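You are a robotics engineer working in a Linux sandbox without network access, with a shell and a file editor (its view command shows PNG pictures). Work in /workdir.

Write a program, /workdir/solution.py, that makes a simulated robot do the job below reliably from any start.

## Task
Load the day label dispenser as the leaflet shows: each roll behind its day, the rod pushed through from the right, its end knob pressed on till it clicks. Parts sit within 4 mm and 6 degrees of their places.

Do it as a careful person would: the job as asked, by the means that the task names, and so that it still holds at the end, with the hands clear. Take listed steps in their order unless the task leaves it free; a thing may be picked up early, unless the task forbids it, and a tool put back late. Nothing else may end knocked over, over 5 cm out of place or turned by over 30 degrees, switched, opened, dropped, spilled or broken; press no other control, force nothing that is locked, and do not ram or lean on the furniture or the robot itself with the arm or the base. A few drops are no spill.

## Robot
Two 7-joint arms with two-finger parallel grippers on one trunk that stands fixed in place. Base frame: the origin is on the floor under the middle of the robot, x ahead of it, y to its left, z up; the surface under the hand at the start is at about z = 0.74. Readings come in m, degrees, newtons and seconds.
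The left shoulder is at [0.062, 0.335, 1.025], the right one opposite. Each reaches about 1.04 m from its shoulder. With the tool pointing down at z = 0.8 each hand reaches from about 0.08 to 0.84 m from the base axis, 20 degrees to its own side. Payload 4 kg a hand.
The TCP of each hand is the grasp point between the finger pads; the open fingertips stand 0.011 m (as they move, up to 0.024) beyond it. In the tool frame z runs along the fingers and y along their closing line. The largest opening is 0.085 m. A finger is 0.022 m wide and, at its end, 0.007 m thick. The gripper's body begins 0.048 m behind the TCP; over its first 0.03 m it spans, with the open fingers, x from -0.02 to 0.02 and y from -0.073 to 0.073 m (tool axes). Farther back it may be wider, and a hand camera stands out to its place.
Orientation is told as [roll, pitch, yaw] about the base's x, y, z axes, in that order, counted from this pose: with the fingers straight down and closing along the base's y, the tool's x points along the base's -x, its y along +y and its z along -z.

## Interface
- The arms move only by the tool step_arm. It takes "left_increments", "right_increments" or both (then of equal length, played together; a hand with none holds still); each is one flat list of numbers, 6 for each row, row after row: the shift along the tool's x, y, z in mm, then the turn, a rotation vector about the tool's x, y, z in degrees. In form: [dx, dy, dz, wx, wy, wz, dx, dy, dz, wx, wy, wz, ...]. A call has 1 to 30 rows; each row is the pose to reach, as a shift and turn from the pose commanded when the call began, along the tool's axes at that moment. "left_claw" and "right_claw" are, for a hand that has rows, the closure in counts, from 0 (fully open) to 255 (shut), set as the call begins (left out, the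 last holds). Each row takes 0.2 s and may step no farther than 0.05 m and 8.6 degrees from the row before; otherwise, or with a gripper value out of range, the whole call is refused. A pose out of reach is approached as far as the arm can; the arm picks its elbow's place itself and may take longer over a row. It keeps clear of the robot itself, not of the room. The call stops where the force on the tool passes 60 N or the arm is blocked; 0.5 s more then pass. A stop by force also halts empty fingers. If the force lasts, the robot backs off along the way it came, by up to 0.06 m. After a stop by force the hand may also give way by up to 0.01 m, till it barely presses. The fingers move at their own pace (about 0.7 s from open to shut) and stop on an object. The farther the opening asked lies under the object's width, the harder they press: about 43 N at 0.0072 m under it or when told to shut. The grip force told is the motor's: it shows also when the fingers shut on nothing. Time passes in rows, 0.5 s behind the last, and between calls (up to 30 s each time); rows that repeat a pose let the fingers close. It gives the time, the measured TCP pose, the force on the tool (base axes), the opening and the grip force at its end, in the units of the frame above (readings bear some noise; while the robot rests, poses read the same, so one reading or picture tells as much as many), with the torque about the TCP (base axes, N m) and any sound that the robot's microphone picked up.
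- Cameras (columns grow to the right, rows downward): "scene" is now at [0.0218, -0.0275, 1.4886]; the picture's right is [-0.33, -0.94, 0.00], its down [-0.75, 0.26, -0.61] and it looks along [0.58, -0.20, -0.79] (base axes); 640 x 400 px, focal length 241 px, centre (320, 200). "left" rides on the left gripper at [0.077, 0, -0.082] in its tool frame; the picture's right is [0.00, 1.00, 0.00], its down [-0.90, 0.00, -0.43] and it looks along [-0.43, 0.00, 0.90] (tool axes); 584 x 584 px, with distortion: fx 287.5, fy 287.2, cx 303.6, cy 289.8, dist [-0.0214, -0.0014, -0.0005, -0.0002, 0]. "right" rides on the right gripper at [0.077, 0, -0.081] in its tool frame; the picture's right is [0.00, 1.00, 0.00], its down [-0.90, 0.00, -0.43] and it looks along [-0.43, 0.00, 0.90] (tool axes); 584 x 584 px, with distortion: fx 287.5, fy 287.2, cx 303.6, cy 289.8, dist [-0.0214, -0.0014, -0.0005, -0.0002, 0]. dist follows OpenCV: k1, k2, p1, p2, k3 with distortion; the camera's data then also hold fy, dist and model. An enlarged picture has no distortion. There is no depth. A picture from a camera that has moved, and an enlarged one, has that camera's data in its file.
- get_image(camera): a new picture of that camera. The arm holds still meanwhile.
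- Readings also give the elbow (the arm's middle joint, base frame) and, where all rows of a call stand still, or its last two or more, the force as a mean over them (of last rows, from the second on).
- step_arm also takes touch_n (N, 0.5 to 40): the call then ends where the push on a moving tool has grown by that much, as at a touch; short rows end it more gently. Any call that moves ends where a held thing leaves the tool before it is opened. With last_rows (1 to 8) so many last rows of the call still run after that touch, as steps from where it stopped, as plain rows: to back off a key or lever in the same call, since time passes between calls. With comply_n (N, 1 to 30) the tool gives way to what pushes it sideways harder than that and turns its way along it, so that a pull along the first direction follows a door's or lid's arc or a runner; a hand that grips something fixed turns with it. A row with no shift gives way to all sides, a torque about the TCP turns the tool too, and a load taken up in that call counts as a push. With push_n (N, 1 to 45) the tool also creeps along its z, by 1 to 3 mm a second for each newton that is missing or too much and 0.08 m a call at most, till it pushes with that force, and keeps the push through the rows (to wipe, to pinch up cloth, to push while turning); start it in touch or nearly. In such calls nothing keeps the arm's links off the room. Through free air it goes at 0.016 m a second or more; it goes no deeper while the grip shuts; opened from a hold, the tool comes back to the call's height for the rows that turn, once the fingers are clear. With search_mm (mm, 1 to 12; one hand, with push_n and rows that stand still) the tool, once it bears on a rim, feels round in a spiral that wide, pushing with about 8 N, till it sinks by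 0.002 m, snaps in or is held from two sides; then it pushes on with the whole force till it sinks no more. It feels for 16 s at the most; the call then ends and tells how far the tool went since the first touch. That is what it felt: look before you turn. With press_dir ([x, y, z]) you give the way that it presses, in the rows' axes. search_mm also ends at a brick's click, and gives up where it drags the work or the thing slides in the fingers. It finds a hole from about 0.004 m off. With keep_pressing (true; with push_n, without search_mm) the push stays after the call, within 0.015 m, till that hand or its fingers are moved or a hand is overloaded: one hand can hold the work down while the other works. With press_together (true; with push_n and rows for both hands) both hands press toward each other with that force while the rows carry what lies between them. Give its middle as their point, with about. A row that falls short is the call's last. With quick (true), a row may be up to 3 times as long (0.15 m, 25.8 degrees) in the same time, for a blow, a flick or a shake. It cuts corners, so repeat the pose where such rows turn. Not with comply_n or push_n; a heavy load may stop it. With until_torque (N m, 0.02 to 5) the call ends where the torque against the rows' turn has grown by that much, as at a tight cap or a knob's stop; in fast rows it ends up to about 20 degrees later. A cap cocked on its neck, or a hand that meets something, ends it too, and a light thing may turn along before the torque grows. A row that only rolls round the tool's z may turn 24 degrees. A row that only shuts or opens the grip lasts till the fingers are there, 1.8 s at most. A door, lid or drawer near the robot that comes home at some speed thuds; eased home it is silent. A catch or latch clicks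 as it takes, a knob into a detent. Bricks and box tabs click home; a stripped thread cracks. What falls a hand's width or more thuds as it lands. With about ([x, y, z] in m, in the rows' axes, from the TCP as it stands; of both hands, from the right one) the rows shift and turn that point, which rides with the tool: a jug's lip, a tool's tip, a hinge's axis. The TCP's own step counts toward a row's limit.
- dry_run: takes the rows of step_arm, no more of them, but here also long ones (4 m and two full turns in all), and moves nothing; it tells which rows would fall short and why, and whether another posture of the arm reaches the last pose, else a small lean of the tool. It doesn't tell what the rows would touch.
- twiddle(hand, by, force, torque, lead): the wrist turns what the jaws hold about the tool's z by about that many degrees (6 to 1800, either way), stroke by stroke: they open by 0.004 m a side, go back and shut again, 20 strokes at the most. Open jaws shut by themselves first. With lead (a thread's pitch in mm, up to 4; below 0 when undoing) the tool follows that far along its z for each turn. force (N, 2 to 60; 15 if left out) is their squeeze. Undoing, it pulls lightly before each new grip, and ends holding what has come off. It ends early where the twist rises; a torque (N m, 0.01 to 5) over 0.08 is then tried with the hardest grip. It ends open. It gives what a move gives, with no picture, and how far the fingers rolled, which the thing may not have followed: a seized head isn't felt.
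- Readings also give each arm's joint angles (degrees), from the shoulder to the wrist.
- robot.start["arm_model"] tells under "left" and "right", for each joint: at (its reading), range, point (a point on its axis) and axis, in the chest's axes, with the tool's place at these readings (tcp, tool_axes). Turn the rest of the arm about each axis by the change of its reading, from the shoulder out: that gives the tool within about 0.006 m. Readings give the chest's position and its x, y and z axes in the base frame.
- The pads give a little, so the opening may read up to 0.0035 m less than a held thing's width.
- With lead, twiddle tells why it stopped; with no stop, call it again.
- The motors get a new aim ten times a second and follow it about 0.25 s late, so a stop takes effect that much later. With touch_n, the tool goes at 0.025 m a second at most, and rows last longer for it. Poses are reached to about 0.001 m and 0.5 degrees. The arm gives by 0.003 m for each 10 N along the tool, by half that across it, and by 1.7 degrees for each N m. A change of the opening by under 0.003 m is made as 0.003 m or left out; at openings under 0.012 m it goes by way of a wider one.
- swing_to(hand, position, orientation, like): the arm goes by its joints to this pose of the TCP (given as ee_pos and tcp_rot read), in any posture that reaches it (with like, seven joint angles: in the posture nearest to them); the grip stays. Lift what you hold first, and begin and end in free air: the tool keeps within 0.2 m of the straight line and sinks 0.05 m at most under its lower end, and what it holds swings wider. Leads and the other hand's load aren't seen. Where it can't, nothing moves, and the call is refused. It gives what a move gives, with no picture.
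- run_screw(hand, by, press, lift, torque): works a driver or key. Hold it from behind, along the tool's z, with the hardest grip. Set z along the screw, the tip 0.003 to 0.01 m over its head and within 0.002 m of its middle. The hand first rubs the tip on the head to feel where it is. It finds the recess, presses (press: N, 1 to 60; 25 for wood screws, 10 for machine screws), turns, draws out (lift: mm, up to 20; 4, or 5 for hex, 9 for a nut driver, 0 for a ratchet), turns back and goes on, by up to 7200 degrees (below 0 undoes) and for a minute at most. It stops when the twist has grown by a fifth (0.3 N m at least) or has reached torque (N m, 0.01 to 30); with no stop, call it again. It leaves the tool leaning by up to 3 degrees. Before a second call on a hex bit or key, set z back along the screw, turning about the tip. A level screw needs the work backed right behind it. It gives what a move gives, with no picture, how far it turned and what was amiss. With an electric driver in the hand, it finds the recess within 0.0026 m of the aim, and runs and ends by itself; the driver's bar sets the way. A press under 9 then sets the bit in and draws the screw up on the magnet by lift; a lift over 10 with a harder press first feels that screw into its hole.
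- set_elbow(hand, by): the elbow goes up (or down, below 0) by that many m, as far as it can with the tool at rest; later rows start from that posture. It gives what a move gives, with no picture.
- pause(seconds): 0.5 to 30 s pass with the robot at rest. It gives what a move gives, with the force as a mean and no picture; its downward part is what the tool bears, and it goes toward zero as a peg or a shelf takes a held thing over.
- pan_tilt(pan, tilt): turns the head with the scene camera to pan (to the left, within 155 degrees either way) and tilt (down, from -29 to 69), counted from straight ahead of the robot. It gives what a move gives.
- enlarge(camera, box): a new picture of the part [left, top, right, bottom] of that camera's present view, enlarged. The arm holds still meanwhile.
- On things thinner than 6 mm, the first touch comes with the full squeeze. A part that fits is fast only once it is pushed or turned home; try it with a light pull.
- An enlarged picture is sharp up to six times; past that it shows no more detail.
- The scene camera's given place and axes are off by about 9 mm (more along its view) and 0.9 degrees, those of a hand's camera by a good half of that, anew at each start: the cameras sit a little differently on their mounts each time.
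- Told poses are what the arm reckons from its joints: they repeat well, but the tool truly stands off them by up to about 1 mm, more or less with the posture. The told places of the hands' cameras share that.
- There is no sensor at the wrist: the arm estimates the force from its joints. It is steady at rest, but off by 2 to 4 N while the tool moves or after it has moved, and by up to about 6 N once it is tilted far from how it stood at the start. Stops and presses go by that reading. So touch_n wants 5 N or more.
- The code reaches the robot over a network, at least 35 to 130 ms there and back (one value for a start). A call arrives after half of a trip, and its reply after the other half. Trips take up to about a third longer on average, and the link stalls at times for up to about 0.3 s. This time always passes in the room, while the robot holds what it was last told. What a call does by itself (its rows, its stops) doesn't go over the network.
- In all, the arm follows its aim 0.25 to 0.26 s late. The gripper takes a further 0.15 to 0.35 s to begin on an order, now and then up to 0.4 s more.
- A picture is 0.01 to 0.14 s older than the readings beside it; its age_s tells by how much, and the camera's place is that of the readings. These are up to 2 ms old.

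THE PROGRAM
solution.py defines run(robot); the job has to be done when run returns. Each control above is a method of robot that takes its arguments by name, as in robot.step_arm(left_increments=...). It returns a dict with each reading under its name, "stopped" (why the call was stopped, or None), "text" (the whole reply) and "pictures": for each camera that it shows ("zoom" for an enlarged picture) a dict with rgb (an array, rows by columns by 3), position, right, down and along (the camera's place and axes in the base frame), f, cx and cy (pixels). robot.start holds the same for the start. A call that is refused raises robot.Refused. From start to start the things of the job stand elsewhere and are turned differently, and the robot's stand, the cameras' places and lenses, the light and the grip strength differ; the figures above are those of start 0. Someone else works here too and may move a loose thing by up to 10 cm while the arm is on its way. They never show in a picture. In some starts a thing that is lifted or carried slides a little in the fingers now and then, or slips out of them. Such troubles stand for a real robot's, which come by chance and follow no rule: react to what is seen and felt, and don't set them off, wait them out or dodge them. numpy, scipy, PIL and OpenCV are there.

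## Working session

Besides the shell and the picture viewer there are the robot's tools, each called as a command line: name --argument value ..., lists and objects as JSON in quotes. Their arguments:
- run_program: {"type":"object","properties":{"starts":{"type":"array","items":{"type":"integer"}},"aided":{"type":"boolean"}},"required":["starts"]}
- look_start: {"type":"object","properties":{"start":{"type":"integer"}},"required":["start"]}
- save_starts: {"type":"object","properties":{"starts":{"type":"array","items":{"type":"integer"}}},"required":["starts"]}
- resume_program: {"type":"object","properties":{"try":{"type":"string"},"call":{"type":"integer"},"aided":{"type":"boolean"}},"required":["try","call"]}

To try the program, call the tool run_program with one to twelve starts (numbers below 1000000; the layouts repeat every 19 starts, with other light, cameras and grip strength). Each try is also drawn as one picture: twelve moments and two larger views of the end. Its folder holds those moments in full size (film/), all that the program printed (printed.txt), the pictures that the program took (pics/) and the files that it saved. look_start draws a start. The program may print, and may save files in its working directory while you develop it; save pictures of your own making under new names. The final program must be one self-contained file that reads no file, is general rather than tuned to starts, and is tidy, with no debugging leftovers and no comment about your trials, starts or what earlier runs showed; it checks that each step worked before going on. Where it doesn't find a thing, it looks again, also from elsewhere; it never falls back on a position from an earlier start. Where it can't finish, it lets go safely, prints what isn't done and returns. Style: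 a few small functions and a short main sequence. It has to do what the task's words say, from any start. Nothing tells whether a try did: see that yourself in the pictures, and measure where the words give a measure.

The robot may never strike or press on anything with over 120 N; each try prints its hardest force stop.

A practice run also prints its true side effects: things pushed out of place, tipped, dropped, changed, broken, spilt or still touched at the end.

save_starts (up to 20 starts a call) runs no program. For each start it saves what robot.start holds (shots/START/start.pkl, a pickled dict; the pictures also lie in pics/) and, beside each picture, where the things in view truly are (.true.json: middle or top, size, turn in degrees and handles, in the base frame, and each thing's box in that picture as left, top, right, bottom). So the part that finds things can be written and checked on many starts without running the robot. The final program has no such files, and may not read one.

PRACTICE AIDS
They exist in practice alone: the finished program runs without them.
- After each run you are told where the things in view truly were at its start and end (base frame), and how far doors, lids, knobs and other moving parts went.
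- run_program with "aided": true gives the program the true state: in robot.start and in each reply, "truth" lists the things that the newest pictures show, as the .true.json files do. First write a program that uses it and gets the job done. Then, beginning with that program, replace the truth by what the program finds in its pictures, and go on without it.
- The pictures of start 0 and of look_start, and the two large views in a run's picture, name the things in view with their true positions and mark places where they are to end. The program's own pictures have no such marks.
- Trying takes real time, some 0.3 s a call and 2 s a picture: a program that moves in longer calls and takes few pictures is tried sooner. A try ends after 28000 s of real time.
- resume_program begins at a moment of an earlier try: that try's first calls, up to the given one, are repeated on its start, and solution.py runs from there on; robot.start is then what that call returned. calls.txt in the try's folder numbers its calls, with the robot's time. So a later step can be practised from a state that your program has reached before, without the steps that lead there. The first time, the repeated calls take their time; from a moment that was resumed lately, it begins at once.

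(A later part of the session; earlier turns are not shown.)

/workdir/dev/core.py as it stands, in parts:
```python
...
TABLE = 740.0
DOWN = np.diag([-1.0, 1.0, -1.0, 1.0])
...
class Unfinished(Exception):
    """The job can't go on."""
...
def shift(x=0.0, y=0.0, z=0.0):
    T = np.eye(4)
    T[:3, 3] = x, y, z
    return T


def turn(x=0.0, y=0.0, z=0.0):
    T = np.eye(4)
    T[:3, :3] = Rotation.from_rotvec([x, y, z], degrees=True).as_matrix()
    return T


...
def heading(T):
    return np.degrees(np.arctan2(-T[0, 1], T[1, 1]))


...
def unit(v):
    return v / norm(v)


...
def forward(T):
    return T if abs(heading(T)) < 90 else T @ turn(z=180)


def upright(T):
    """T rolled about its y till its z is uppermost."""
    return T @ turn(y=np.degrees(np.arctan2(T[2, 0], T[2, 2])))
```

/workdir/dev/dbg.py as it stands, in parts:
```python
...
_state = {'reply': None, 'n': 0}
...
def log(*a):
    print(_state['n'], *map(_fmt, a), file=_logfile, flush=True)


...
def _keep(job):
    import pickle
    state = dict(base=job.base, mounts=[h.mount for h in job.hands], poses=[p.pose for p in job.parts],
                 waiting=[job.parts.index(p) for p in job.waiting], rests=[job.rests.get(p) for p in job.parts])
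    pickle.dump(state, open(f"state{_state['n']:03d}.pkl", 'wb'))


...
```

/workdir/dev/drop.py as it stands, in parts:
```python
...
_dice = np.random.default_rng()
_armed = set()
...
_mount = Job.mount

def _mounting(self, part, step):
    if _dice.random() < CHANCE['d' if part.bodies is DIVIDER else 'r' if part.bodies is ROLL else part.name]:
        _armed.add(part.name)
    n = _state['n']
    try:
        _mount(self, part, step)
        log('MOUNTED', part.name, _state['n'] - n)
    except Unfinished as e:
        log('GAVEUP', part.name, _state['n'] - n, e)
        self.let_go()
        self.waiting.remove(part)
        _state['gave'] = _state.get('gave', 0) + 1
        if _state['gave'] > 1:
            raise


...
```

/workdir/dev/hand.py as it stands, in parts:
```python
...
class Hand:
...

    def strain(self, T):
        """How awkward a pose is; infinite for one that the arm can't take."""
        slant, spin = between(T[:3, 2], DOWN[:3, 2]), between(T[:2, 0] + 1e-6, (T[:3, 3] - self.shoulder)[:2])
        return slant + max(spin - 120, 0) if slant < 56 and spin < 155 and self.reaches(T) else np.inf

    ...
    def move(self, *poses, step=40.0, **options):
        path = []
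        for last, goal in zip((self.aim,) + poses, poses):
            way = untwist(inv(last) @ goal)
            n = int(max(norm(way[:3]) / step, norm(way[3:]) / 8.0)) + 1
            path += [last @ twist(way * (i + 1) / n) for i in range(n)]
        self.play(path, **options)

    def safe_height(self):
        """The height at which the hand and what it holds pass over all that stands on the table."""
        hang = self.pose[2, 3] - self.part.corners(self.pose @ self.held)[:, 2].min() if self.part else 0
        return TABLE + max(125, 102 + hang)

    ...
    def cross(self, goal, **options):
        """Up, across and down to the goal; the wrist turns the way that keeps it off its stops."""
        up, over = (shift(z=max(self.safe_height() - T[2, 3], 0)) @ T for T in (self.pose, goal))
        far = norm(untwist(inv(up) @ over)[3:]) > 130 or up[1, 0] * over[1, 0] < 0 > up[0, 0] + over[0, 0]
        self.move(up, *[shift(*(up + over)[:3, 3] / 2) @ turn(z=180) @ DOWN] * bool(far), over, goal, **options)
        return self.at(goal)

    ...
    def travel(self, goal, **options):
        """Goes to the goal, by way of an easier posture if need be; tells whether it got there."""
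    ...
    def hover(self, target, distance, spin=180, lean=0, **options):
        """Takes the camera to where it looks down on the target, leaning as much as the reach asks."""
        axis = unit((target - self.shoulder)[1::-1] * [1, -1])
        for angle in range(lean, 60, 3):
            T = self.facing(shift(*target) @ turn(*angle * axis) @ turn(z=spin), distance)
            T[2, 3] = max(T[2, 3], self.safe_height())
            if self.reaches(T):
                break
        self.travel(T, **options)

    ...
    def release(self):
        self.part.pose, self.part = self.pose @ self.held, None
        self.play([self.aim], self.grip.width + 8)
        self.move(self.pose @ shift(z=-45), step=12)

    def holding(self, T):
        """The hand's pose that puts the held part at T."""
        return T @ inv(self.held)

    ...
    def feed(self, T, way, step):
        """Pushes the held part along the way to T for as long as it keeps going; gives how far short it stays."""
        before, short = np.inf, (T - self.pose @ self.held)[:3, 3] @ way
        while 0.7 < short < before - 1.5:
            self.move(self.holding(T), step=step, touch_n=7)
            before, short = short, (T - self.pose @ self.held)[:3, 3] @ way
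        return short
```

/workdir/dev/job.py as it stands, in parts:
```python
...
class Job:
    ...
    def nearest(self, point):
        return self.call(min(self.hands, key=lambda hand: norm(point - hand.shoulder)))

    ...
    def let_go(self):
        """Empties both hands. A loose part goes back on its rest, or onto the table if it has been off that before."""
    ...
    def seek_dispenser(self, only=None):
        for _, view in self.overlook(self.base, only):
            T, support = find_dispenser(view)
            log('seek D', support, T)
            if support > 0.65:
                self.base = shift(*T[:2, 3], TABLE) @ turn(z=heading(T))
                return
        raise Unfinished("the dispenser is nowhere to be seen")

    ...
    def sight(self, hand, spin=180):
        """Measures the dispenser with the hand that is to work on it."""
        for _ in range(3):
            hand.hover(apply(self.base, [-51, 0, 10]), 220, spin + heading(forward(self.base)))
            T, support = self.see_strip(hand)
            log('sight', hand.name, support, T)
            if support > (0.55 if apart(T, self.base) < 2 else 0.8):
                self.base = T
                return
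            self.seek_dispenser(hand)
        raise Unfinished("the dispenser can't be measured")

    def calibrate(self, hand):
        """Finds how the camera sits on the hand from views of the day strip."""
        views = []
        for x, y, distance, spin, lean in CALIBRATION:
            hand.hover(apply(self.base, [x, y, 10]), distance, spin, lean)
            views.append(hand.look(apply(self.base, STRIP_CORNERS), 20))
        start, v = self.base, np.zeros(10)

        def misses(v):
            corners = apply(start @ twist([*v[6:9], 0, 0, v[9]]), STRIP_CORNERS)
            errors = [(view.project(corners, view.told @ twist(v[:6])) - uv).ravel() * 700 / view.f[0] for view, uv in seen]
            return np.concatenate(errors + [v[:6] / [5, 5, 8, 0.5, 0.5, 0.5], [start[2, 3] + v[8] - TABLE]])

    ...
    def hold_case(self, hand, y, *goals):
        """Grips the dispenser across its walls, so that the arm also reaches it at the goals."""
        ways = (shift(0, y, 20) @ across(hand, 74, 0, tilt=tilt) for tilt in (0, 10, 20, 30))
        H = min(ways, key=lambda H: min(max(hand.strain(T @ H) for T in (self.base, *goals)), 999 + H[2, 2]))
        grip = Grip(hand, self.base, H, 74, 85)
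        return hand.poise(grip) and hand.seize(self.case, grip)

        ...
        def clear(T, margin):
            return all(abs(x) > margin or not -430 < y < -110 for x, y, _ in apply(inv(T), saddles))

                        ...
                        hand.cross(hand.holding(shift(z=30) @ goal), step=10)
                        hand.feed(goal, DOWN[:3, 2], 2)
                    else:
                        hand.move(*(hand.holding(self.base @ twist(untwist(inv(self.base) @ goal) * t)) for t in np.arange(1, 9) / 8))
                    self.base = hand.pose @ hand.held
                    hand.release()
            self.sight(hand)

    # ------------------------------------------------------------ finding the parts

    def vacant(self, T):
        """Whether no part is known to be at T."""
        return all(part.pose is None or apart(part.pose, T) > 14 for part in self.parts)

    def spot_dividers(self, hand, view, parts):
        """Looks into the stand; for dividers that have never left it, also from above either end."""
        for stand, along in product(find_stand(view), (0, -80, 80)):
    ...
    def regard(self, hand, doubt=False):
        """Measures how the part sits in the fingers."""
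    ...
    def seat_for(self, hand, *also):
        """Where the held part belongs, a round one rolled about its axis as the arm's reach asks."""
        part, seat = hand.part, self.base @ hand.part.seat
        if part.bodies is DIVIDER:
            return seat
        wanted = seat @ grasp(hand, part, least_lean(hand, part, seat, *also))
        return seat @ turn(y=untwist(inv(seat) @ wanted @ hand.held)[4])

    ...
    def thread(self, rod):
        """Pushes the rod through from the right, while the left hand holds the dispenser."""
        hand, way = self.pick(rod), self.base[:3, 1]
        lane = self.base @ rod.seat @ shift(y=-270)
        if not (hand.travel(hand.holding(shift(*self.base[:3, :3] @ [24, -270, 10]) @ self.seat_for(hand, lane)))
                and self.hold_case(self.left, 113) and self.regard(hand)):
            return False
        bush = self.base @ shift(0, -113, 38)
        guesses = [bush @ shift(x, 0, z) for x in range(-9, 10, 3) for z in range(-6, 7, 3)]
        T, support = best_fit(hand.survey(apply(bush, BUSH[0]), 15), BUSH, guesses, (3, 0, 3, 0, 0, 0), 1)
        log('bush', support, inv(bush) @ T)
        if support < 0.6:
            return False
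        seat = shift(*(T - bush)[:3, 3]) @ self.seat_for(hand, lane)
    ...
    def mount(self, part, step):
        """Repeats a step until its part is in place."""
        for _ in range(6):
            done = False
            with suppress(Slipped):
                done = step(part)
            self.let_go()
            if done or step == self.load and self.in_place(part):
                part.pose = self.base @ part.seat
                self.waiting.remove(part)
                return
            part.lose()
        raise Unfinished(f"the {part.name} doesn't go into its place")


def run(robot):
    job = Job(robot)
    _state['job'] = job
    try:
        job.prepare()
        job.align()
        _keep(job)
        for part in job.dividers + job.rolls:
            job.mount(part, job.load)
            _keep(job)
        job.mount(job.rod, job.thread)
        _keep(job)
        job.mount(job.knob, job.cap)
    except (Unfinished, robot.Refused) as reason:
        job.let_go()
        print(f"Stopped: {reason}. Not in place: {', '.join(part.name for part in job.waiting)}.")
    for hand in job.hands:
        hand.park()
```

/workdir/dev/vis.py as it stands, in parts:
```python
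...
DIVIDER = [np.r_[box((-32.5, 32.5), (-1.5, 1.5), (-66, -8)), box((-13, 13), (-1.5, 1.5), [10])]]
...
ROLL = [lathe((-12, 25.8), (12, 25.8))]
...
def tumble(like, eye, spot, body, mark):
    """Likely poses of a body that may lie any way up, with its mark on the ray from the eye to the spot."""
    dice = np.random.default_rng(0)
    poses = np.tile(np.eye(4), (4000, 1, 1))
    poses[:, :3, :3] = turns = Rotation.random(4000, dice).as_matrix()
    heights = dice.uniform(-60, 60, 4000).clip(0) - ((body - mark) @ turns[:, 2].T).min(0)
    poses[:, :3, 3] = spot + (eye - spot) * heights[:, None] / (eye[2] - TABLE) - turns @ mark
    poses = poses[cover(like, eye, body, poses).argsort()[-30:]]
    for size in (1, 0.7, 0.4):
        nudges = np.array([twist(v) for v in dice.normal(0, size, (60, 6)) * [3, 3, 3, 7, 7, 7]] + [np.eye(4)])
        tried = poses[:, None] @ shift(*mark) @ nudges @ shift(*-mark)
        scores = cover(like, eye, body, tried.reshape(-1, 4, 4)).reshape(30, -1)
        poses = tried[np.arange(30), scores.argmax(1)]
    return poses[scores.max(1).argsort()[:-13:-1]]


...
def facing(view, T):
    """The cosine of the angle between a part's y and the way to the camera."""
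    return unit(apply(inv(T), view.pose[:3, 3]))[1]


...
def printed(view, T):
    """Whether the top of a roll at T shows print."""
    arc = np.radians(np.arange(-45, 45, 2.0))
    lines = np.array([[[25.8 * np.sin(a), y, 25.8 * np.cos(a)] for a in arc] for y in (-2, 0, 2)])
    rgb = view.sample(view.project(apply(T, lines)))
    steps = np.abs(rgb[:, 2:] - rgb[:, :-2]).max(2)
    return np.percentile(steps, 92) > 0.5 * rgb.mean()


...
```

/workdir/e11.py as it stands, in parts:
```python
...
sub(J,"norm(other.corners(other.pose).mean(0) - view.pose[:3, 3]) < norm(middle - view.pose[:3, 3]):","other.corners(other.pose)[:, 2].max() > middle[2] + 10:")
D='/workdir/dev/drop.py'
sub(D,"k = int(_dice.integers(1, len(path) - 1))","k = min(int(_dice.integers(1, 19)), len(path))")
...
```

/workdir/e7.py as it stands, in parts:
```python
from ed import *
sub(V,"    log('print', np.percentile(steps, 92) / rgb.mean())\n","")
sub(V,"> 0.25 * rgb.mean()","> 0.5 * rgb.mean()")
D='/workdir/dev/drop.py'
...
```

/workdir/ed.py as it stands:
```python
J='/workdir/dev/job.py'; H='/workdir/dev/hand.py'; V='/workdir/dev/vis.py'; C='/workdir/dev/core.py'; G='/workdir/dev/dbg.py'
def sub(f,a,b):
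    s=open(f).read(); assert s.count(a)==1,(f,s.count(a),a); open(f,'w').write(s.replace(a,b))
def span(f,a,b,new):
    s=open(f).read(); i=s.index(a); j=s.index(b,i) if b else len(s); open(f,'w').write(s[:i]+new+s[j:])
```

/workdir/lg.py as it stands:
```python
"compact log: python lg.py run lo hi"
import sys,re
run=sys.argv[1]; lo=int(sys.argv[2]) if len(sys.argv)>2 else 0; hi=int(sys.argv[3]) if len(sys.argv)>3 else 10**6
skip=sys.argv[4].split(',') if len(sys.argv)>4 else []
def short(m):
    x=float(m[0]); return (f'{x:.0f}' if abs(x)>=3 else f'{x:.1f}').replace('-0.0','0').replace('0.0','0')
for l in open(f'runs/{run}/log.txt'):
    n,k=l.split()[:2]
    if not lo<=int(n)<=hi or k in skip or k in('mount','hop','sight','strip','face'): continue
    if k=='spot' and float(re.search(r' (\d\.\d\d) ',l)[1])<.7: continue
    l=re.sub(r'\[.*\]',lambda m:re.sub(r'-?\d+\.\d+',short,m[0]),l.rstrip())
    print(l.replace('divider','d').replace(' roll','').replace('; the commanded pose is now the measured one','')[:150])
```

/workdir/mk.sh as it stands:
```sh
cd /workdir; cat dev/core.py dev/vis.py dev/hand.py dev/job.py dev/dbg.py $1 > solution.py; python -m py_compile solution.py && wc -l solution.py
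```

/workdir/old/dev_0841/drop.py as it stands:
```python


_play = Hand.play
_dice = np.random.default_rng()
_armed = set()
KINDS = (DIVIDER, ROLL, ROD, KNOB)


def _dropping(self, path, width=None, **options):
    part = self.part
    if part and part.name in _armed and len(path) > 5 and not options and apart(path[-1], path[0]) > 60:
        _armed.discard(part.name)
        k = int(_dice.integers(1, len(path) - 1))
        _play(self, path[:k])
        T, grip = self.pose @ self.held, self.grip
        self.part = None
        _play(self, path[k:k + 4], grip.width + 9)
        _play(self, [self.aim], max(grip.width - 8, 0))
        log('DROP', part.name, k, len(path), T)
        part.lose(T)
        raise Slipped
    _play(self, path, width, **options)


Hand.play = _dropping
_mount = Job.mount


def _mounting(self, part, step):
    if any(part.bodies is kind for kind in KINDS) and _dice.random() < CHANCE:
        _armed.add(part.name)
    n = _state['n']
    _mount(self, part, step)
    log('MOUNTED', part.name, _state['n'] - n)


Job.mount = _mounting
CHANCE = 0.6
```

```bash
cd /workdir && sed -n 16,34p runs/028_start8/log.txt | cut -c1-220; grep -H -A6 " align" runs/03[045]_*/log.txt | grep -v "start8\|start27" | cut -c1-200 | grep "align\|sight\|STOP\|unw"
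```

```text
65 align [723.5 -14.7 738.3 0.00 0.00 8.1] [723.5 -14.7 738.3 0.00 0.00 -0.94]
68 sight right 1.00 [723.1 -14.6 738.0 0.00 0.00 8.0]
71 reach dispenser [-0.24 0.15 0.40 -0.02 0.10 -0.06]
72 grip 73.8
77 sight right 1.00 [723.8 -15.6 738.0 -0.30 0.01 3.4]
77 align [723.8 -15.6 738.0 -0.30 0.01 3.4] [723.8 -15.6 738.0 -0.30 0.00 -0.58]
79 sight right 1.00 [723.7 -15.8 738.1 -0.30 0.01 3.4]
82 reach dispenser [-0.04 -0.45 0.29 -0.20 -0.10 0.22]
83 grip 73.8
88 sight right 1.00 [723.9 -16.0 738.2 -0.50 -0.36 2.0]
88 align [723.9 -16.0 738.2 -0.50 -0.36 2.0] [723.9 -16.0 738.2 -0.49 -0.37 -1.03]
90 sight right 1.00 [724.0 -16.2 738.5 -0.50 -0.36 1.9]
93 reach dispenser [0.28 -0.21 0.32 -0.08 -0.21 -0.04]
94 grip 73.8
99 sight right 0.99 [723.2 -16.6 738.7 -0.61 -0.72 1.46]
99 choose divider 1 False [right 3 35.5] [565.2 -315.5 813.9 0.00 0.00 30.5]
101 sight right 0.99 [723.4 -16.5 738.6 -0.61 -0.72 1.45]
103 hover divider 1 right 3 35.5 1.00 [564.9 -316.1 812.2 0.00 0.00 30.4] [-0.56 -0.37 -1.8 0.00 0.00 -0.10]
105 reach divider 1 [-0.04 -0.50 -0.29 -0.12 -0.20 0.08]
runs/030_start13/log.txt:70 align [579.3 65.8 739.4 0.00 0.00 6.3] [579.3 65.8 739.4 0.00 0.00 15.3]
runs/030_start13/log.txt-72 sight left 1.00 [579.4 65.4 740.1 0.00 0.00 6.3]
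runs/030_start13/log.txt-81 sight left 1.00 [579.4 65.4 740.0 0.08 0.11 9.8]
runs/030_start13/log.txt:81 align [579.4 65.4 740.0 0.08 0.11 9.8] [579.4 65.4 740.0 0.09 0.11 15.8]
runs/030_start13/log.txt-83 sight left 1.00 [579.2 65.2 740.0 0.08 0.11 9.8]
runs/030_start13/log.txt-92 sight left 1.00 [580.0 65.1 740.1 0.21 -0.06 12.7]
runs/030_start13/log.txt:92 align [580.0 65.1 740.1 0.21 -0.06 12.7] [580.0 65.1 740.1 0.20 -0.07 15.7]
runs/030_start13/log.txt-94 sight left 1.00 [580.2 65.0 740.1 0.21 -0.06 12.6]
runs/030_start13/log.txt-103 sight left 1.00 [579.6 65.2 740.1 0.19 0.04 14.2]
runs/030_start13/log.txt-106 sight right 1.00 [580.1 65.8 739.6 0.19 0.04 14.2]
runs/030_start3/log.txt:68 align [619.3 25.9 739.6 0.00 0.00 -2.5] [619.3 25.9 739.6 0.00 0.00 -9.5]
runs/030_start3/log.txt-70 sight left 1.00 [619.7 25.8 740.2 0.00 0.00 -2.6]
runs/030_start3/log.txt-79 sight left 1.00 [619.4 26.5 740.3 -0.20 0.01 -7.2]
runs/030_start3/log.txt:79 align [619.4 26.5 740.3 -0.20 0.01 -7.2] [619.4 26.5 740.3 -0.20 0.01 -9.2]
runs/030_start3/log.txt-81 sight left 1.00 [619.3 26.1 740.4 -0.20 0.01 -7.3]
runs/030_start3/log.txt-90 sight left 1.00 [617.6 25.9 740.3 -0.40 0.03 -8.0]
runs/030_start3/log.txt-92 sight left 1.00 [617.7 26.0 740.3 -0.40 0.03 -8.1]
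runs/034_start17/log.txt:82 align [509.1 68.2 739.5 0.00 0.00 0.35] [509.1 68.2 739.5 0.00 0.00 5.3]
runs/034_start17/log.txt-84 sight left 1.00 [508.6 68.8 740.0 0.00 0.00 0.32]
runs/034_start17/log.txt-93 sight left 1.00 [508.9 68.1 740.1 0.11 -0.20 3.9]
runs/034_start17/log.txt-96 sight right 1.00 [509.4 67.4 739.6 0.11 -0.20 4.0]
runs/034_start37/log.txt:68 align [605.3 -24.2 739.7 -0.00 -0.00 -174.5] [605.3 -24.2 739.7 0.00 0.00 5.5]
runs/034_start37/log.txt-71 sight right 1.00 [604.8 -24.1 739.4 -0.00 -0.00 -174.5]
runs/034_start37/log.txt-83 sight right 1.00 [604.5 -22.4 739.5 0.00 -0.10 5.3]
runs/034_start37/log.txt-85 sight right 1.00 [604.6 -22.2 739.6 0.00 -0.10 5.3]
runs/035_start18/log.txt:66 align [604.9 -24.5 739.3 -0.00 -0.00 -174.6] [604.9 -24.5 739.3 0.00 0.00 5.4]
runs/035_start18/log.txt-69 sight right 1.00 [605.0 -24.3 739.0 -0.00 -0.00 -174.7]
runs/035_start18/log.txt-81 sight right 1.00 [605.3 -22.7 739.1 0.00 -0.10 4.7]
runs/035_start18/log.txt-83 sight right 1.00 [605.0 -22.7 739.2 0.00 -0.10 4.8]
runs/035_start3/log.txt:67 align [619.4 25.9 739.7 0.00 0.00 -2.5] [619.4 25.9 739.7 0.00 0.00 -9.5]
runs/035_start3/log.txt-69 sight left 1.00 [619.9 25.9 740.2 0.00 0.00 -2.5]
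runs/035_start3/log.txt-78 sight left 1.00 [619.3 26.3 740.0 0.02 0.20 -7.1]
runs/035_start3/log.txt:78 align [619.3 26.3 740.0 0.02 0.20 -7.1] [619.3 26.3 740.0 0.01 0.20 -9.1]
runs/035_start3/log.txt-80 sight left 1.00 [619.6 26.2 740.1 0.02 0.20 -7.1]
runs/035_start3/log.txt-89 sight left 1.00 [617.7 25.8 740.2 0.11 0.09 -8.4]
runs/035_start3/log.txt-91 sight left 1.00 [617.7 25.9 740.1 0.11 0.09 -8.4]
```

```bash
cd /workdir && cat > e_x.py <<'EOF'
from ed import *
sub(C, '''def upright(T):''', '''def on_table(T):
    return shift(*T[:2, 3], TABLE) @ turn(z=heading(T))


def upright(T):''')
sub(J, '''            if support > 0.65:
                self.base = shift(*T[:2, 3], TABLE) @ turn(z=heading(T))
                return''', '''            if support > 0.65:
                self.base = on_table(T)
                return''')
sub(J, '''            self.base = shift(*T[:2, 3], TABLE) @ turn(z=heading(T))
        else:''', '''            self.base = on_table(T)
        else:''')
span(J, '''        for _ in range(3):
            if abs(heading(self.base)) < 90 and clear''', '''    # ------------------------------------------------------------ finding the parts''', '''        for _ in range(3):
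            backward = abs(heading(self.base)) > 90
            if clear(self.base, 33) and not backward:
                return
            angles = sorted(range(-24, 25), key=lambda angle: abs(angle) + angle / 2)
            goals = [forward(self.base) @ turn(z=angle) for angle in angles]
            goal = next((T for T in goals if clear(T, 38)), goals[0])
            log('align', self.base, goal)
            hand = self.nearest(self.base[:3, 3])
            self.sight(hand)
            with suppress(Slipped):
                if self.hold_case(hand, 0, goal):
                    if backward:
                        hand.cross(hand.holding(shift(z=30) @ goal), step=10)
                    else:
                        hand.move(*(hand.holding(shift(z=8) @ T) for T in (self.base, goal)), step=4)
                    hand.feed(goal, DOWN[:3, 2], 2)
                    self.base = on_table(hand.pose @ hand.held)
                    hand.release()
            self.sight(hand)

''')
sub(H, '''    def strain(self, T):''', '''    def leaned(self, T, angle):
        """T leaned about its origin toward the shoulder."""
        axis = unit((T[:3, 3] - self.shoulder)[1::-1] * [1, -1])
        return shift(*T[:3, 3]) @ turn(*angle * axis) @ shift(*-T[:3, 3]) @ T

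    def eased(self, T):
        """T at the safe height or above, leaned as much as the reach asks."""
        T = shift(z=max(self.safe_height() - T[2, 3], 0)) @ T
        return next(filter(self.reaches, (self.leaned(T, angle) for angle in range(0, 13, 2))), T)

    def strain(self, T):''')
sub(H, '''up, over = (shift(z=max(self.safe_height() - T[2, 3], 0)) @ T for T in (self.pose, goal))''', '''up, over = self.eased(self.pose), self.eased(goal)''')
sub(H, '''        axis = unit((target - self.shoulder)[1::-1] * [1, -1])
        for angle in range(lean, 60, 3):
            T = self.facing(shift(*target) @ turn(*angle * axis) @ turn(z=spin), distance)''', '''        for angle in range(lean, 60, 3):
            T = self.facing(self.leaned(shift(*target) @ turn(z=spin), angle), distance)''')
sub(J, '''        lane = self.base @ rod.seat @ shift(y=-270)
        if not (hand.travel(hand.holding(shift(*self.base[:3, :3] @ [24, -270, 10]) @ self.seat_for(hand, lane)))
                and self.hold_case(self.left, 113) and self.regard(hand)):''', '''        standoff = shift(*self.base[:3, :3] @ [24, -270, 10])
        lane = standoff @ self.base @ rod.seat
        if not (hand.travel(hand.holding(standoff @ self.seat_for(hand, lane))) and self.hold_case(self.left, 113) and self.regard(hand)):''')
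EOF
python e_x.py && sh mk.sh
```

```text
1434 solution.py
```

run_program --starts '[8,13,17,3,46,56]' --aided true

```text
start 8: the program ran to its end; ended at 820 s after 483 calls; force stops 0; side effects: none; picture: runs/036_start8/film.png
truly, at the start (base frame, m): label dispenser middle [0.714, -0.016, 0.768], turned -82.0 degrees; roll divider middle [0.544, -0.28, 0.786], turned -60.0 degrees; roll divider middle [0.565, -0.316, 0.786], turned -60.0 degrees; roll divider middle [0.586, -0.353, 0.786], turned -60.0 degrees; roll divider middle [0.608, -0.389, 0.786], turned -60.0 degrees; roll divider middle [0.629, -0.425, 0.786], turned -60.0 degrees; roll divider middle [0.65, -0.461, 0.786], turned -60.0 degrees; monday label roll middle [0.534, 0.096, 0.773], turned -86.0 degrees; tuesday label roll middle [0.523, -0.072, 0.773], turned -86.0 degrees; wednesday label roll middle [0.544, 0.263, 0.773], turned -88.0 degrees; thursday label roll middle [0.526, -0.016, 0.773], turned -88.0 degrees; friday label roll middle [0.541, 0.208, 0.773], turned -86.0 degrees; saturday label roll middle [0.53, 0.04, 0.773], turned -86.0 degrees; sunday label roll middle [0.537, 0.152, 0.773], turned -90.0 degrees; dispenser rod middle [0.751, -0.361, 0.767], turned 173.0 degrees; end knob middle [0.799, 0.205, 0.76], turned 17.0 degrees
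truly, at the end (base frame, m): label dispenser middle [0.713, -0.015, 0.768], turned -92.0 degrees; roll divider middle [0.719, -0.093, 0.788], turned -92.0 degrees; roll divider middle [0.726, 0.062, 0.788], turned -92.0 degrees; roll divider middle [0.724, 0.031, 0.788], turned -92.0 degrees; monday label roll middle [0.728, 0.076, 0.776], turned 177.0 degrees; tuesday label roll middle [0.728, 0.048, 0.776], turned 178.0 degrees; wednesday label roll middle [0.725, 0.015, 0.776], turned -2.0 degrees; thursday label roll middle [0.725, -0.015, 0.776], turned -2.0 degrees; friday label roll middle [0.722, -0.047, 0.776], turned 177.0 degrees; saturday label roll middle [0.721, -0.077, 0.776], turned -2.0 degrees; sunday label roll middle [0.72, -0.109, 0.776], turned 178.0 degrees; dispenser rod middle [0.722, -0.022, 0.777], turned 178.0 degrees; end knob middle [0.728, 0.112, 0.777], turned -2.0 degrees; divider stand middle [0.597, -0.371, 0.751], turned -60.0 degrees; roll rest middle [0.534, 0.096, 0.746], turned -94.0 degrees; rod rest middle [0.752, -0.353, 0.754], turned -97.0 degrees

start 13: the program ran to its end; ended at 639 s after 413 calls; force stops 0; side effects: none; picture: runs/036_start13/film.png
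truly, at the start (base frame, m): label dispenser middle [0.57, 0.064, 0.768], turned -84.0 degrees; roll divider middle [0.507, -0.105, 0.786], turned -92.0 degrees; roll divider middle [0.505, -0.147, 0.786], turned -92.0 degrees; roll divider middle [0.503, -0.189, 0.786], turned -92.0 degrees; roll divider middle [0.502, -0.231, 0.786], turned -92.0 degrees; roll divider middle [0.5, -0.273, 0.786], turned -92.0 degrees; roll divider middle [0.498, -0.315, 0.786], turned -92.0 degrees; monday label roll middle [0.4, 0.205, 0.773], turned -86.0 degrees; tuesday label roll middle [0.417, 0.038, 0.773], turned -86.0 degrees; wednesday label roll middle [0.382, 0.372, 0.773], turned -86.0 degrees; thursday label roll middle [0.411, 0.094, 0.773], turned -86.0 degrees; friday label roll middle [0.388, 0.317, 0.773], turned -86.0 degrees; saturday label roll middle [0.406, 0.15, 0.773], turned -86.0 degrees; sunday label roll middle [0.394, 0.261, 0.773], turned -86.0 degrees; dispenser rod middle [0.614, -0.224, 0.767], turned -167.0 degrees; end knob middle [0.509, 0.321, 0.76], turned 12.0 degrees
truly, at the end (base frame, m): label dispenser middle [0.57, 0.068, 0.768], turned -97.0 degrees; roll divider middle [0.588, 0.144, 0.788], turned -97.0 degrees; roll divider middle [0.57, -0.01, 0.788], turned -97.0 degrees; roll divider middle [0.584, 0.113, 0.788], turned -97.0 degrees; roll divider middle [0.581, 0.082, 0.788], turned -97.0 degrees; roll divider middle [0.578, 0.051, 0.788], turned -96.0 degrees; roll divider middle [0.573, 0.021, 0.788], turned -96.0 degrees; monday label roll middle [0.59, 0.159, 0.776], turned 173.0 degrees; tuesday label roll middle [0.586, 0.128, 0.776], turned 173.0 degrees; wednesday label roll middle [0.583, 0.097, 0.776],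 turned 173.0 degrees; thursday label roll middle [0.58, 0.067, 0.776], turned 173.0 degrees; friday label roll middle [0.577, 0.035, 0.776], turned 173.0 degrees; saturday label roll middle [0.573, 0.004, 0.776], turned 173.0 degrees; sunday label roll middle [0.571, -0.026, 0.776], turned 173.0 degrees; dispenser rod middle [0.579, 0.061, 0.777], turned 173.0 degrees; end knob middle [0.594, 0.194, 0.777], turned -7.0 degrees

start 17: the program ran to its end; ended at 675 s after 419 calls; force stops 0; side effects: none; picture: runs/036_start17/film.png
truly, at the start (base frame, m): label dispenser middle [0.5, 0.069, 0.768], turned -90.0 degrees; roll divider middle [0.4, -0.195, 0.786], turned -88.0 degrees; roll divider middle [0.401, -0.237, 0.786], turned -88.0 degrees; roll divider middle [0.403, -0.279, 0.786], turned -88.0 degrees; roll divider middle [0.404, -0.321, 0.786], turned -88.0 degrees; roll divider middle [0.405, -0.363, 0.786], turned -88.0 degrees; roll divider middle [0.407, -0.405, 0.786], turned -88.0 degrees; monday label roll middle [0.349, 0.198, 0.773], turned -88.0 degrees; tuesday label roll middle [0.358, 0.031, 0.773], turned -88.0 degrees; wednesday label roll middle [0.34, 0.366, 0.773], turned -89.0 degrees; thursday label roll middle [0.355, 0.087, 0.773], turned -89.0 degrees; friday label roll middle [0.343, 0.31, 0.773], turned -88.0 degrees; saturday label roll middle [0.352, 0.143, 0.773], turned -88.0 degrees; sunday label roll middle [0.346, 0.254, 0.773], turned -90.0 degrees; dispenser rod middle [0.516, -0.272, 0.767], turned -164.0 degrees; end knob middle [0.667, 0.21, 0.76], turned -34.0 degrees
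truly, at the end (base frame, m): label dispenser middle [0.5, 0.076, 0.768], turned -102.0 degrees; roll divider middle [0.525, 0.15, 0.788], turned -102.0 degrees; roll divider middle [0.518, 0.12, 0.788], turned -102.0 degrees; roll divider middle [0.512, 0.089, 0.788], turned -102.0 degrees; roll divider middle [0.506, 0.059, 0.788], turned -102.0 degrees; roll divider middle [0.5, 0.028, 0.788], turned -102.0 degrees; roll divider middle [0.493, -0.002, 0.788], turned -102.0 degrees; monday label roll middle [0.528, 0.165, 0.776], turned -12.0 degrees; tuesday label roll middle [0.522, 0.134, 0.776], turned -11.0 degrees; wednesday label roll middle [0.514, 0.103, 0.776], turned -11.0 degrees; thursday label roll middle [0.511, 0.074, 0.776], turned 168.0 degrees; friday label roll middle [0.504, 0.044, 0.776], turned 167.0 degrees; saturday label roll middle [0.498, 0.012, 0.776], turned 167.0 degrees; sunday label roll middle [0.491, -0.018, 0.776], turned 168.0 degrees; dispenser rod middle [0.508, 0.068, 0.777], turned 168.0 degrees; end knob middle [0.535, 0.199, 0.777], turned -12.0 degrees

start 3: the program ran to its end; ended at 654 s after 411 calls; force stops 0; side effects: none; picture: runs/036_start3/film.png
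truly, at the start (base frame, m): label dispenser middle [0.61, 0.026, 0.768], turned -92.0 degrees; roll divider middle [0.515, -0.191, 0.786], turned -96.0 degrees; roll divider middle [0.511, -0.232, 0.786], turned -96.0 degrees; roll divider middle [0.506, -0.274, 0.786], turned -96.0 degrees; roll divider middle [0.502, -0.316, 0.786], turned -96.0 degrees; roll divider middle [0.498, -0.358, 0.786], turned -96.0 degrees; roll divider middle [0.494, -0.4, 0.786], turned -96.0 degrees; monday label roll middle [0.419, 0.07, 0.773], turned -86.0 degrees; tuesday label roll middle [0.444, -0.096, 0.773], turned -86.0 degrees; wednesday label roll middle [0.394, 0.236, 0.773], turned -86.0 degrees; thursday label roll middle [0.436, -0.041, 0.773], turned -86.0 degrees; friday label roll middle [0.402, 0.181, 0.773], turned -86.0 degrees; saturday label roll middle [0.427, 0.014, 0.773], turned -86.0 degrees; sunday label roll middle [0.411, 0.125, 0.773], turned -86.0 degrees; dispenser rod middle [0.638, -0.277, 0.767], turned -171.0 degrees; end knob middle [0.537, 0.19, 0.76], turned -10.0 degrees
truly, at the end (base frame, m): label dispenser middle [0.609, 0.033, 0.768], turned -99.0 degrees; roll divider middle [0.631, 0.108, 0.788], turned -99.0 degrees; roll divider middle [0.626, 0.077, 0.788], turned -99.0 degrees; roll divider middle [0.621, 0.046, 0.788], turned -99.0 degrees; roll divider middle [0.616, 0.016, 0.788], turned -99.0 degrees; roll divider middle [0.607, -0.045, 0.788], turned -99.0 degrees; roll divider middle [0.611, -0.015, 0.788], turned -99.0 degrees; monday label roll middle [0.632, 0.124, 0.776], turned -9.0 degrees; tuesday label roll middle [0.626, 0.092, 0.776], turned -9.0 degrees; wednesday label roll middle [0.623, 0.062, 0.776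], turned -10.0 degrees; thursday label roll middle [0.62, 0.031, 0.776], turned 171.0 degrees; friday label roll middle [0.615, 0.0, 0.776], turned 171.0 degrees; saturday label roll middle [0.61, -0.031, 0.776], turned 170.0 degrees; sunday label roll middle [0.604, -0.061, 0.776], turned 171.0 degrees; dispenser rod middle [0.618, 0.025, 0.777], turned 171.0 degrees; end knob middle [0.639, 0.158, 0.777], turned -9.0 degrees

start 46: the program ran to its end; ended at 666 s after 410 calls; force stops 0; side effects: none; picture: runs/036_start46/film.png
truly, at the start (base frame, m): label dispenser middle [0.714, -0.016, 0.768], turned -82.0 degrees; roll divider middle [0.544, -0.28, 0.786], turned -60.0 degrees; roll divider middle [0.565, -0.316, 0.786], turned -60.0 degrees; roll divider middle [0.586, -0.353, 0.786], turned -60.0 degrees; roll divider middle [0.608, -0.389, 0.786], turned -60.0 degrees; roll divider middle [0.629, -0.425, 0.786], turned -60.0 degrees; roll divider middle [0.65, -0.461, 0.786], turned -60.0 degrees; monday label roll middle [0.534, 0.096, 0.773], turned -86.0 degrees; tuesday label roll middle [0.523, -0.072, 0.773], turned -86.0 degrees; wednesday label roll middle [0.544, 0.263, 0.773], turned -88.0 degrees; thursday label roll middle [0.526, -0.016, 0.773], turned -88.0 degrees; friday label roll middle [0.541, 0.208, 0.773], turned -86.0 degrees; saturday label roll middle [0.53, 0.04, 0.773], turned -86.0 degrees; sunday label roll middle [0.537, 0.152, 0.773], turned -90.0 degrees; dispenser rod middle [0.751, -0.361, 0.767], turned 173.0 degrees; end knob middle [0.799, 0.205, 0.76], turned 17.0 degrees
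truly, at the end (base frame, m): label dispenser middle [0.711, -0.009, 0.768], turned -92.0 degrees; roll divider middle [0.717, -0.087, 0.788], turned -92.0 degrees; roll divider middle [0.723, 0.068, 0.788], turned -92.0 degrees; roll divider middle [0.723, 0.037, 0.788], turned -92.0 degrees; monday label roll middle [0.724, 0.084, 0.776], turned -3.0 degrees; tuesday label roll middle [0.725, 0.052, 0.776], turned 178.0 degrees; wednesday label roll middle [0.724, 0.022, 0.776], turned -2.0 degrees; thursday label roll middle [0.723, -0.009, 0.776], turned -2.0 degrees; friday label roll middle [0.721, -0.041, 0.776], turned 178.0 degrees; saturday label roll middle [0.719, -0.071, 0.776], turned -2.0 degrees; sunday label roll middle [0.719, -0.101, 0.776], turned 178.0 degrees; dispenser rod middle [0.72, -0.016, 0.777], turned 178.0 degrees; end knob middle [0.725, 0.118, 0.777], turned -2.0 degrees; divider stand middle [0.597, -0.37, 0.751], turned -60.0 degrees; roll rest middle [0.534, 0.096, 0.746], turned -94.0 degrees; rod rest middle [0.752, -0.353, 0.754], turned -97.0 degrees

start 56: the program ran to its end; ended at 688 s after 421 calls; force stops 0; side effects: none; picture: runs/036_start56/film.png
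truly, at the start (base frame, m): label dispenser middle [0.615, -0.024, 0.768], turned 96.0 degrees; roll divider middle [0.537, -0.199, 0.786], turned -92.0 degrees; roll divider middle [0.535, -0.241, 0.786], turned -92.0 degrees; roll divider middle [0.534, -0.283, 0.786], turned -92.0 degrees; roll divider middle [0.532, -0.325, 0.786], turned -92.0 degrees; roll divider middle [0.531, -0.367, 0.786], turned -92.0 degrees; roll divider middle [0.529, -0.409, 0.786], turned -92.0 degrees; monday label roll middle [0.446, 0.147, 0.773], turned -86.0 degrees; tuesday label roll middle [0.461, -0.02, 0.773], turned -86.0 degrees; wednesday label roll middle [0.431, 0.315, 0.773], turned -86.0 degrees; thursday label roll middle [0.456, 0.036, 0.773], turned -86.0 degrees; friday label roll middle [0.436, 0.259, 0.773], turned -86.0 degrees; saturday label roll middle [0.451, 0.092, 0.773], turned -86.0 degrees; sunday label roll middle [0.441, 0.203, 0.773], turned -86.0 degrees; dispenser rod middle [0.757, -0.285, 0.767], turned 170.0 degrees; end knob middle [0.747, 0.258, 0.76], turned -30.0 degrees
truly, at the end (base frame, m): label dispenser middle [0.595, -0.021, 0.768], turned -84.0 degrees; roll divider middle [0.612, -0.097, 0.788], turned -84.0 degrees; roll divider middle [0.596, 0.057, 0.788], turned -84.0 degrees; roll divider middle [0.602, -0.004, 0.788], turned -84.0 degrees; roll divider middle [0.606, -0.035, 0.788], turned -84.0 degrees; roll divider middle [0.608, -0.066, 0.788], turned -84.0 degrees; monday label roll middle [0.593, 0.073, 0.776], turned 6.0 degrees; tuesday label roll middle [0.597, 0.043, 0.776], turned -174.0 degrees; wednesday label roll middle [0.601, 0.011, 0.776], turned -174.0 degrees; thursday label roll middle [0.604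, -0.02, 0.776], turned 6.0 degrees; friday label roll middle [0.609, -0.051, 0.776], turned -174.0 degrees; saturday label roll middle [0.611, -0.081, 0.776], turned -174.0 degrees; sunday label roll middle [0.614, -0.112, 0.776], turned -174.0 degrees; dispenser rod middle [0.604, -0.026, 0.777], turned -174.0 degrees; end knob middle [0.59, 0.108, 0.777], turned 6.0 degrees; divider stand middle [0.533, -0.305, 0.751], turned -92.0 degrees
```

```bash
cd /workdir && cat ev.py; python ev.py 036; python ev.py 035 | head -60
```

```text
"events per run: python ev.py 028"
import sys,glob,re
for f in sorted(glob.glob(f'runs/{sys.argv[1]}_*/log.txt')):
    out=[];drop={}
    for l in open(f):
        l=l.replace('divider ','d').replace(' roll',''); w=l.split()
        if w[1]=='DROP': drop[w[2]]=w[0]
        elif w[1]=='STOP' and 'left the tool' in l: out.append(f'real@{w[0]}')
        elif w[1]=='STOP': out.append(f'stop@{w[0]}')
        elif w[1]=='GAVEUP': out.append(f'**{w[2]}@{drop.get(w[2],"-")}..{w[0]} {"unseen" if "nowhere" in l else "nopick" if "picked" in l else "other"}')
        elif w[1]=='MOUNTED' and (w[2] in drop or int(w[3])>42): out.append(f'{w[2][:4]}@{drop.get(w[2],"-"+w[0])}+{w[3]}')
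    print(f.split('/')[1],*out)
036_start13
036_start17
036_start3
036_start46
036_start56
036_start8 real@241
035_start10
035_start14
035_start16 real@278
035_start18
035_start27
035_start3
035_start6
035_start8
```

```bash
cd /workdir && python lg.py 036_start8 225 330 | head -70; for r in runs/036_*; do echo $r; grep " align\| rod \[\|touch\|press\|home\|held rod\|held knob" $r/log.txt | cut -c1-110; done
```

```text
228 lower Monday -0.40 [-0.2 -0.1 13 0.1 -3 -0.3]
232 check Monday 0.88 [1.4 -1.5 0 -3 0 0.2]
232 choose Tuesday False [left 51 13] [523 -72 773 0 0 -4]
236 hover Tuesday left 51 12.6 1.00 [524 -72 775 0 0 176] [-0.4 -0.1 1.5 0 0 0.1]
238 reach Tuesday [-0.2 0 0.2 -0.1 0.1 0]
239 grip 50.8
241 STOP step_arm stopped in row 17 (left hand): the held thing left the tool
241 SOUND heard: thud
241 TRUE Tuesday off [9 15 -105] at [657 16 762] -76.0 154 43.0
243 check Tuesday 0.87 [-1.8 2.3 0 -0.4 0 -0.3]
276 spot Tuesday 0.73 [650 31 766 -108 -88 -78]
280 study Tuesday 0.93 [657 16 762 30 71 92]
280 choose Tuesday True [left 51 109] [657 16 762 30 71 92]
283 reach Tuesday [-0.2 -0.5 0.2 0 -0.1 0.1]
284 grip 51.4
287 held Tuesday 0.99 51.4 [0.3 -0.1 0 -0.1 0.6 1.8]
290 pass 102.2 51 True
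292 reach Tuesday [-0.3 -0.6 0.7 -0.1 0.2 0]
293 grip 51.4
294 TRUE Tuesday off [1.0 -1.9 4] at [600 -16 904] -50.0 131 51.4
302 held Tuesday 1.00 51.4 [0.8 -1.0 2.4 0.6 0 -0.3]
307 lower Tuesday -0.30 [-0.2 0 20 0.1 -12 -0.1]
311 check Tuesday 0.78 [2.2 1.9 0 2.1 0 1.3]
311 choose Wednesday False [left 51 12] [544 264 773 0 0 -4]
316 hover Wednesday left 51 11.5 1.00 [545 264 775 0 0 -4] [0.2 0.2 1.9 0 0 0]
318 reach Wednesday [-0.4 -0.3 0.4 -0.1 0 -0.2]
319 grip 50.8
323 held Wednesday 0.99 50.8 [0.3 -0.1 -0.2 0 0 0.1]
328 lower Wednesday -0.14 [-0.1 -0.2 15 0.2 -6 0.2]
runs/036_start13
69 align [579.3 65.9 739.3 0.00 0.00 6.2] [579.3 65.9 739.3 0.00 0.00 -6.8]
355 reach rod [0.27 0.68 0.40 0.09 -0.10 0.20]
364 held rod 0.86 22.8 [-0.60 0.06 0.64 0.02 -0.00 -0.25]
369 rod [0 0] 0.22
370 home [-0.05 1.42 0.17 0.13 0.00 -0.09]
387 held knob 1.00 23.6 [-0.06 -0.82 -0.46 0.02 0.00 0.09]
390 touch [0 0] 1.20
397 press 7 -15.1 True
runs/036_start17
75 align [509.0 68.0 739.5 0.00 0.00 0.35] [509.0 68.0 739.5 0.00 0.00 -12.6]
361 reach rod [-0.08 0.11 0.41 -0.26 0.20 0.08]
370 held rod 0.85 22.8 [-1.07 -0.33 0.16 -0.05 0.00 0.00]
375 rod [0 0] -0.40
376 home [0.73 5.0 0.03 0.25 -0.09 0.06]
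393 held knob 1.00 23.6 [-0.43 0.14 0.31 -0.11 -0.00 -0.02]
396 touch [0 0] 1.6
403 press 7 -14.0 True
runs/036_start3
67 align [619.2 25.9 739.4 0.00 0.00 -2.6] [619.2 25.9 739.4 0.00 0.00 -9.6]
351 reach rod [-0.64 -0.38 -0.04 -0.03 0.10 -0.07]
360 held rod 0.86 22.8 [-0.33 -0.40 0.69 -0.15 -0.00 -0.17]
365 rod [0 0] -0.20
366 home [-0.19 4.8 -0.33 0.25 0.09 0.16]
383 held knob 1.00 23.8 [-1.12 0.10 0.21 -0.08 0.01 0.01]
386 touch [0 0] 1.7
394 press 8 -18.1 True
runs/036_start46
66 align [724.0 -13.8 739.6 0.00 0.00 8.0] [724.0 -13.8 739.6 0.00 0.00 -3.0]
348 reach rod [0.46 0.90 1.00 0.05 -0.13 0.12]
357 held rod 0.84 22.9 [-0.54 -0.15 0.78 -0.05 -0.00 -0.26]
362 rod [0 0] -0.07
363 home [-0.07 3.8 -0.13 -0.08 0.36 0.15]
380 held knob 1.00 23.9 [-0.33 0.24 0.10 -0.06 -0.00 0.03]
383 touch [0 0] 1.7
392 press 9 -17.6 True
runs/036_start56
70 align [605.0 -25.2 739.3 -0.00 -0.00 -174.6] [605.0 -25.2 739.3 0.00 0.00 5.4]
361 reach rod [-0.38 -0.04 0.06 0.16 -0.10 0.13]
370 held rod 0.85 22.8 [-0.09 0.19 -0.24 -0.07 0.00 0.01]
375 rod [0 0] 0.25
376 home [0.22 5.0 -0.39 0.13 -0.09 0.15]
393 held knob 0.99 23.6 [-0.93 0.20 1.00 0.07 -0.00 0.08]
396 touch [0 0] 1.9
404 press 8 -18.4 True
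runs/036_start8
71 align [723.6 -14.4 737.9 0.00 0.00 8.1] [723.6 -14.4 737.9 0.00 0.00 -2.9]
419 reach rod [-0.39 0.51 0.53 -0.04 -0.24 -0.05]
428 held rod 0.89 22.7 [-0.20 0.04 -0.56 -0.07 0.00 0.01]
433 rod [0 0] 0.51
434 home [-0.37 0.72 -0.55 0.09 -0.18 0.01]
451 held knob 1.00 24.1 [0.06 -0.76 1.14 1.00 -0.07 0.91]
454 touch [0 0] 1.02
464 press 10 -18.2 True
```

```bash
cd /workdir && grep -H -A2 "left the tool" runs/*/log.txt | grep "left the tool\|TRUE" | sed 's/runs\///; s/\/log.txt//; s/step_arm stopped in//; s/: the held thing left the tool//' | cut -c1-150; ls runs | wc -l; grep -l "left the tool" runs/*/printed.txt
```

```text
018_start1:227 STOP  row 3 (left hand); the commanded pose is now the measured one
018_start1:255 STOP  row 3 (left hand); the commanded pose is now the measured one
018_start4:59 STOP  row 7 (right hand); the commanded pose is now the measured one
019_start10:129 STOP  row 5 (right hand); the commanded pose is now the measured one
019_start10-129 TRUE divider off [7.8 -40.2 -123.3] at [592.0 -361.0 786.0] -94.0 0 0.00
019_start7:100 STOP  row 14 (left hand); the commanded pose is now the measured one
019_start7-100 TRUE divider off [109.0 9.0 -119.2] at [639.0 236.0 788.0] -111.0 0 0.00
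019_start7:146 STOP  row 14 (right hand); the commanded pose is now the measured one
019_start7-146 TRUE divider off [82.8 48.0 -121.7] at [618.0 178.0 788.0] -111.0 0 0.00
020_start7:105 STOP  row 11 (left hand); the commanded pose is now the measured one
020_start7-105 TRUE divider 3 off [15.2 89.9 -91.1] at [639.0 236.0 788.0] -111.0 0 0.00
020_start7:163 STOP  row 4 (left hand); the commanded pose is now the measured one
020_start7-163 TRUE divider 4 off [5.4 -94.7 -95.7] at [609.0 -236.0 786.0] -79.0 0 0.00
025_start7:63 STOP  row 8 (left hand); the commanded pose is now the measured one
025_start7-63 TRUE divider 1 off [-27.4 -77.3 -135.3] at [591.0 40.0 745.0] -111.0 84 0.00
028_start8:270 STOP  row 2 (left hand); the commanded pose is now the measured one
028_start8-270 TRUE Wednesday roll off [0.42 1.41 -95.2] at [545.0 264.0 773.0] 176.0 90 39.2
028_start8:348 STOP  row 19 (right hand); the commanded pose is now the measured one
028_start8-348 TRUE Saturday roll off [-69.3 42.3 -115.4] at [604.0 -5.0 752.0] -43.0 180 40.3
028_start9:1326 STOP swing_to stopped (right hand); the commanded pose is now the measured one
028_start9-1326 TRUE rod off [77.7 -43.8 -133.1] at [521.0 35.0 777.0] -15.0 88 13.6
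030_start2:79 STOP  row 4 (left hand); the commanded pose is now the measured one
030_start2-79 TRUE divider 1 off [-17.5 -4.9 -130.0] at [537.0 -39.0 751.0] -93.0 88 0.00
030_start2:299 STOP  row 8 (left hand); the commanded pose is now the measured one
030_start2-299 TRUE Thursday roll off [22.6 13.8 -100.4] at [517.0 71.0 767.0] 164.0 87 42.9
034_start10:77 STOP  row 8 (right hand); the commanded pose is now the measured one
034_start10-77 TRUE divider 1 off [13.3 -57.4 -99.8] at [622.0 -43.0 780.0] 120.0 111 0.00
034_start37:280 STOP  row 17 (left hand); the commanded pose is now the measured one
034_start37-280 TRUE Thursday roll off [-42.2 -10.1 -111.4] at [512.0 -13.0 757.0] 18.0 12 43.3
035_start16:278 STOP  row 4 (left hand); the commanded pose is now the measured one
035_start16-278 TRUE Friday roll off [-43.6 51.4 -94.3] at [490.0 331.0 774.0] -177.0 90 40.3
036_start8:241 STOP  row 17 (left hand); the commanded pose is now the measured one
036_start8-241 TRUE Tuesday roll off [9.4 15.1 -104.8] at [657.0 16.0 762.0] -76.0 154 43.0
127
```

```bash
cd /workdir && cat > e_x.py <<'EOF'
from ed import *
sub(V, "dice.uniform(-60, 60, 4000)", "dice.uniform(-70, 85, 4000)")
sub(V, '''    return np.percentile(steps, 92)''', '''    log('print', np.percentile(steps, 92) / rgb.mean())
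    return np.percentile(steps, 92)''')
sub(J, '''        raise Unfinished(f"the {part.name} doesn't go into its place")
''', '''        raise Unfinished(f"the {part.name} doesn't go into its place")

    def mount_all(self, parts, step):
        """A part that is hidden or hemmed in gets a second chance when the others are out of its way."""
        for part in parts:
            with suppress(Unfinished):
                self.mount(part, step)
            self.let_go()
            _keep(self)
        for part in parts:
            if part in self.waiting:
                self.mount(part, step)
''')
sub(J, '''        for part in job.dividers + job.rolls:
            job.mount(part, job.load)
            _keep(job)
        job.mount(job.rod, job.thread)
        _keep(job)
        job.mount(job.knob, job.cap)
''', '''        job.mount_all(job.dividers, job.load)
        job.mount_all(job.rolls, job.load)
        job.mount_all([job.rod], job.thread)
        job.mount_all([job.knob], job.cap)
''')
span('/workdir/dev/drop.py', "def _mounting", None, '''def _mounting(self, part, step):
    if part.name not in _state and _dice.random() < CHANCE['d' if part.bodies is DIVIDER else 'r' if part.bodies is ROLL else part.name]:
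        _armed.add(part.name)
    _state[part.name] = n = _state['n']
    try:
        _mount(self, part, step)
        log('MOUNTED', part.name, _state['n'] - n)
    except Unfinished as e:
        log('GAVEUP', part.name, _state['n'] - n, e)
        raise


Job.mount = _mounting
CHANCE = dict(d=0.25, r=0.3, rod=0.5, knob=0.4)
''')
EOF
python e_x.py && sh mk.sh dev/drop.py
```

```text
1485 solution.py
```

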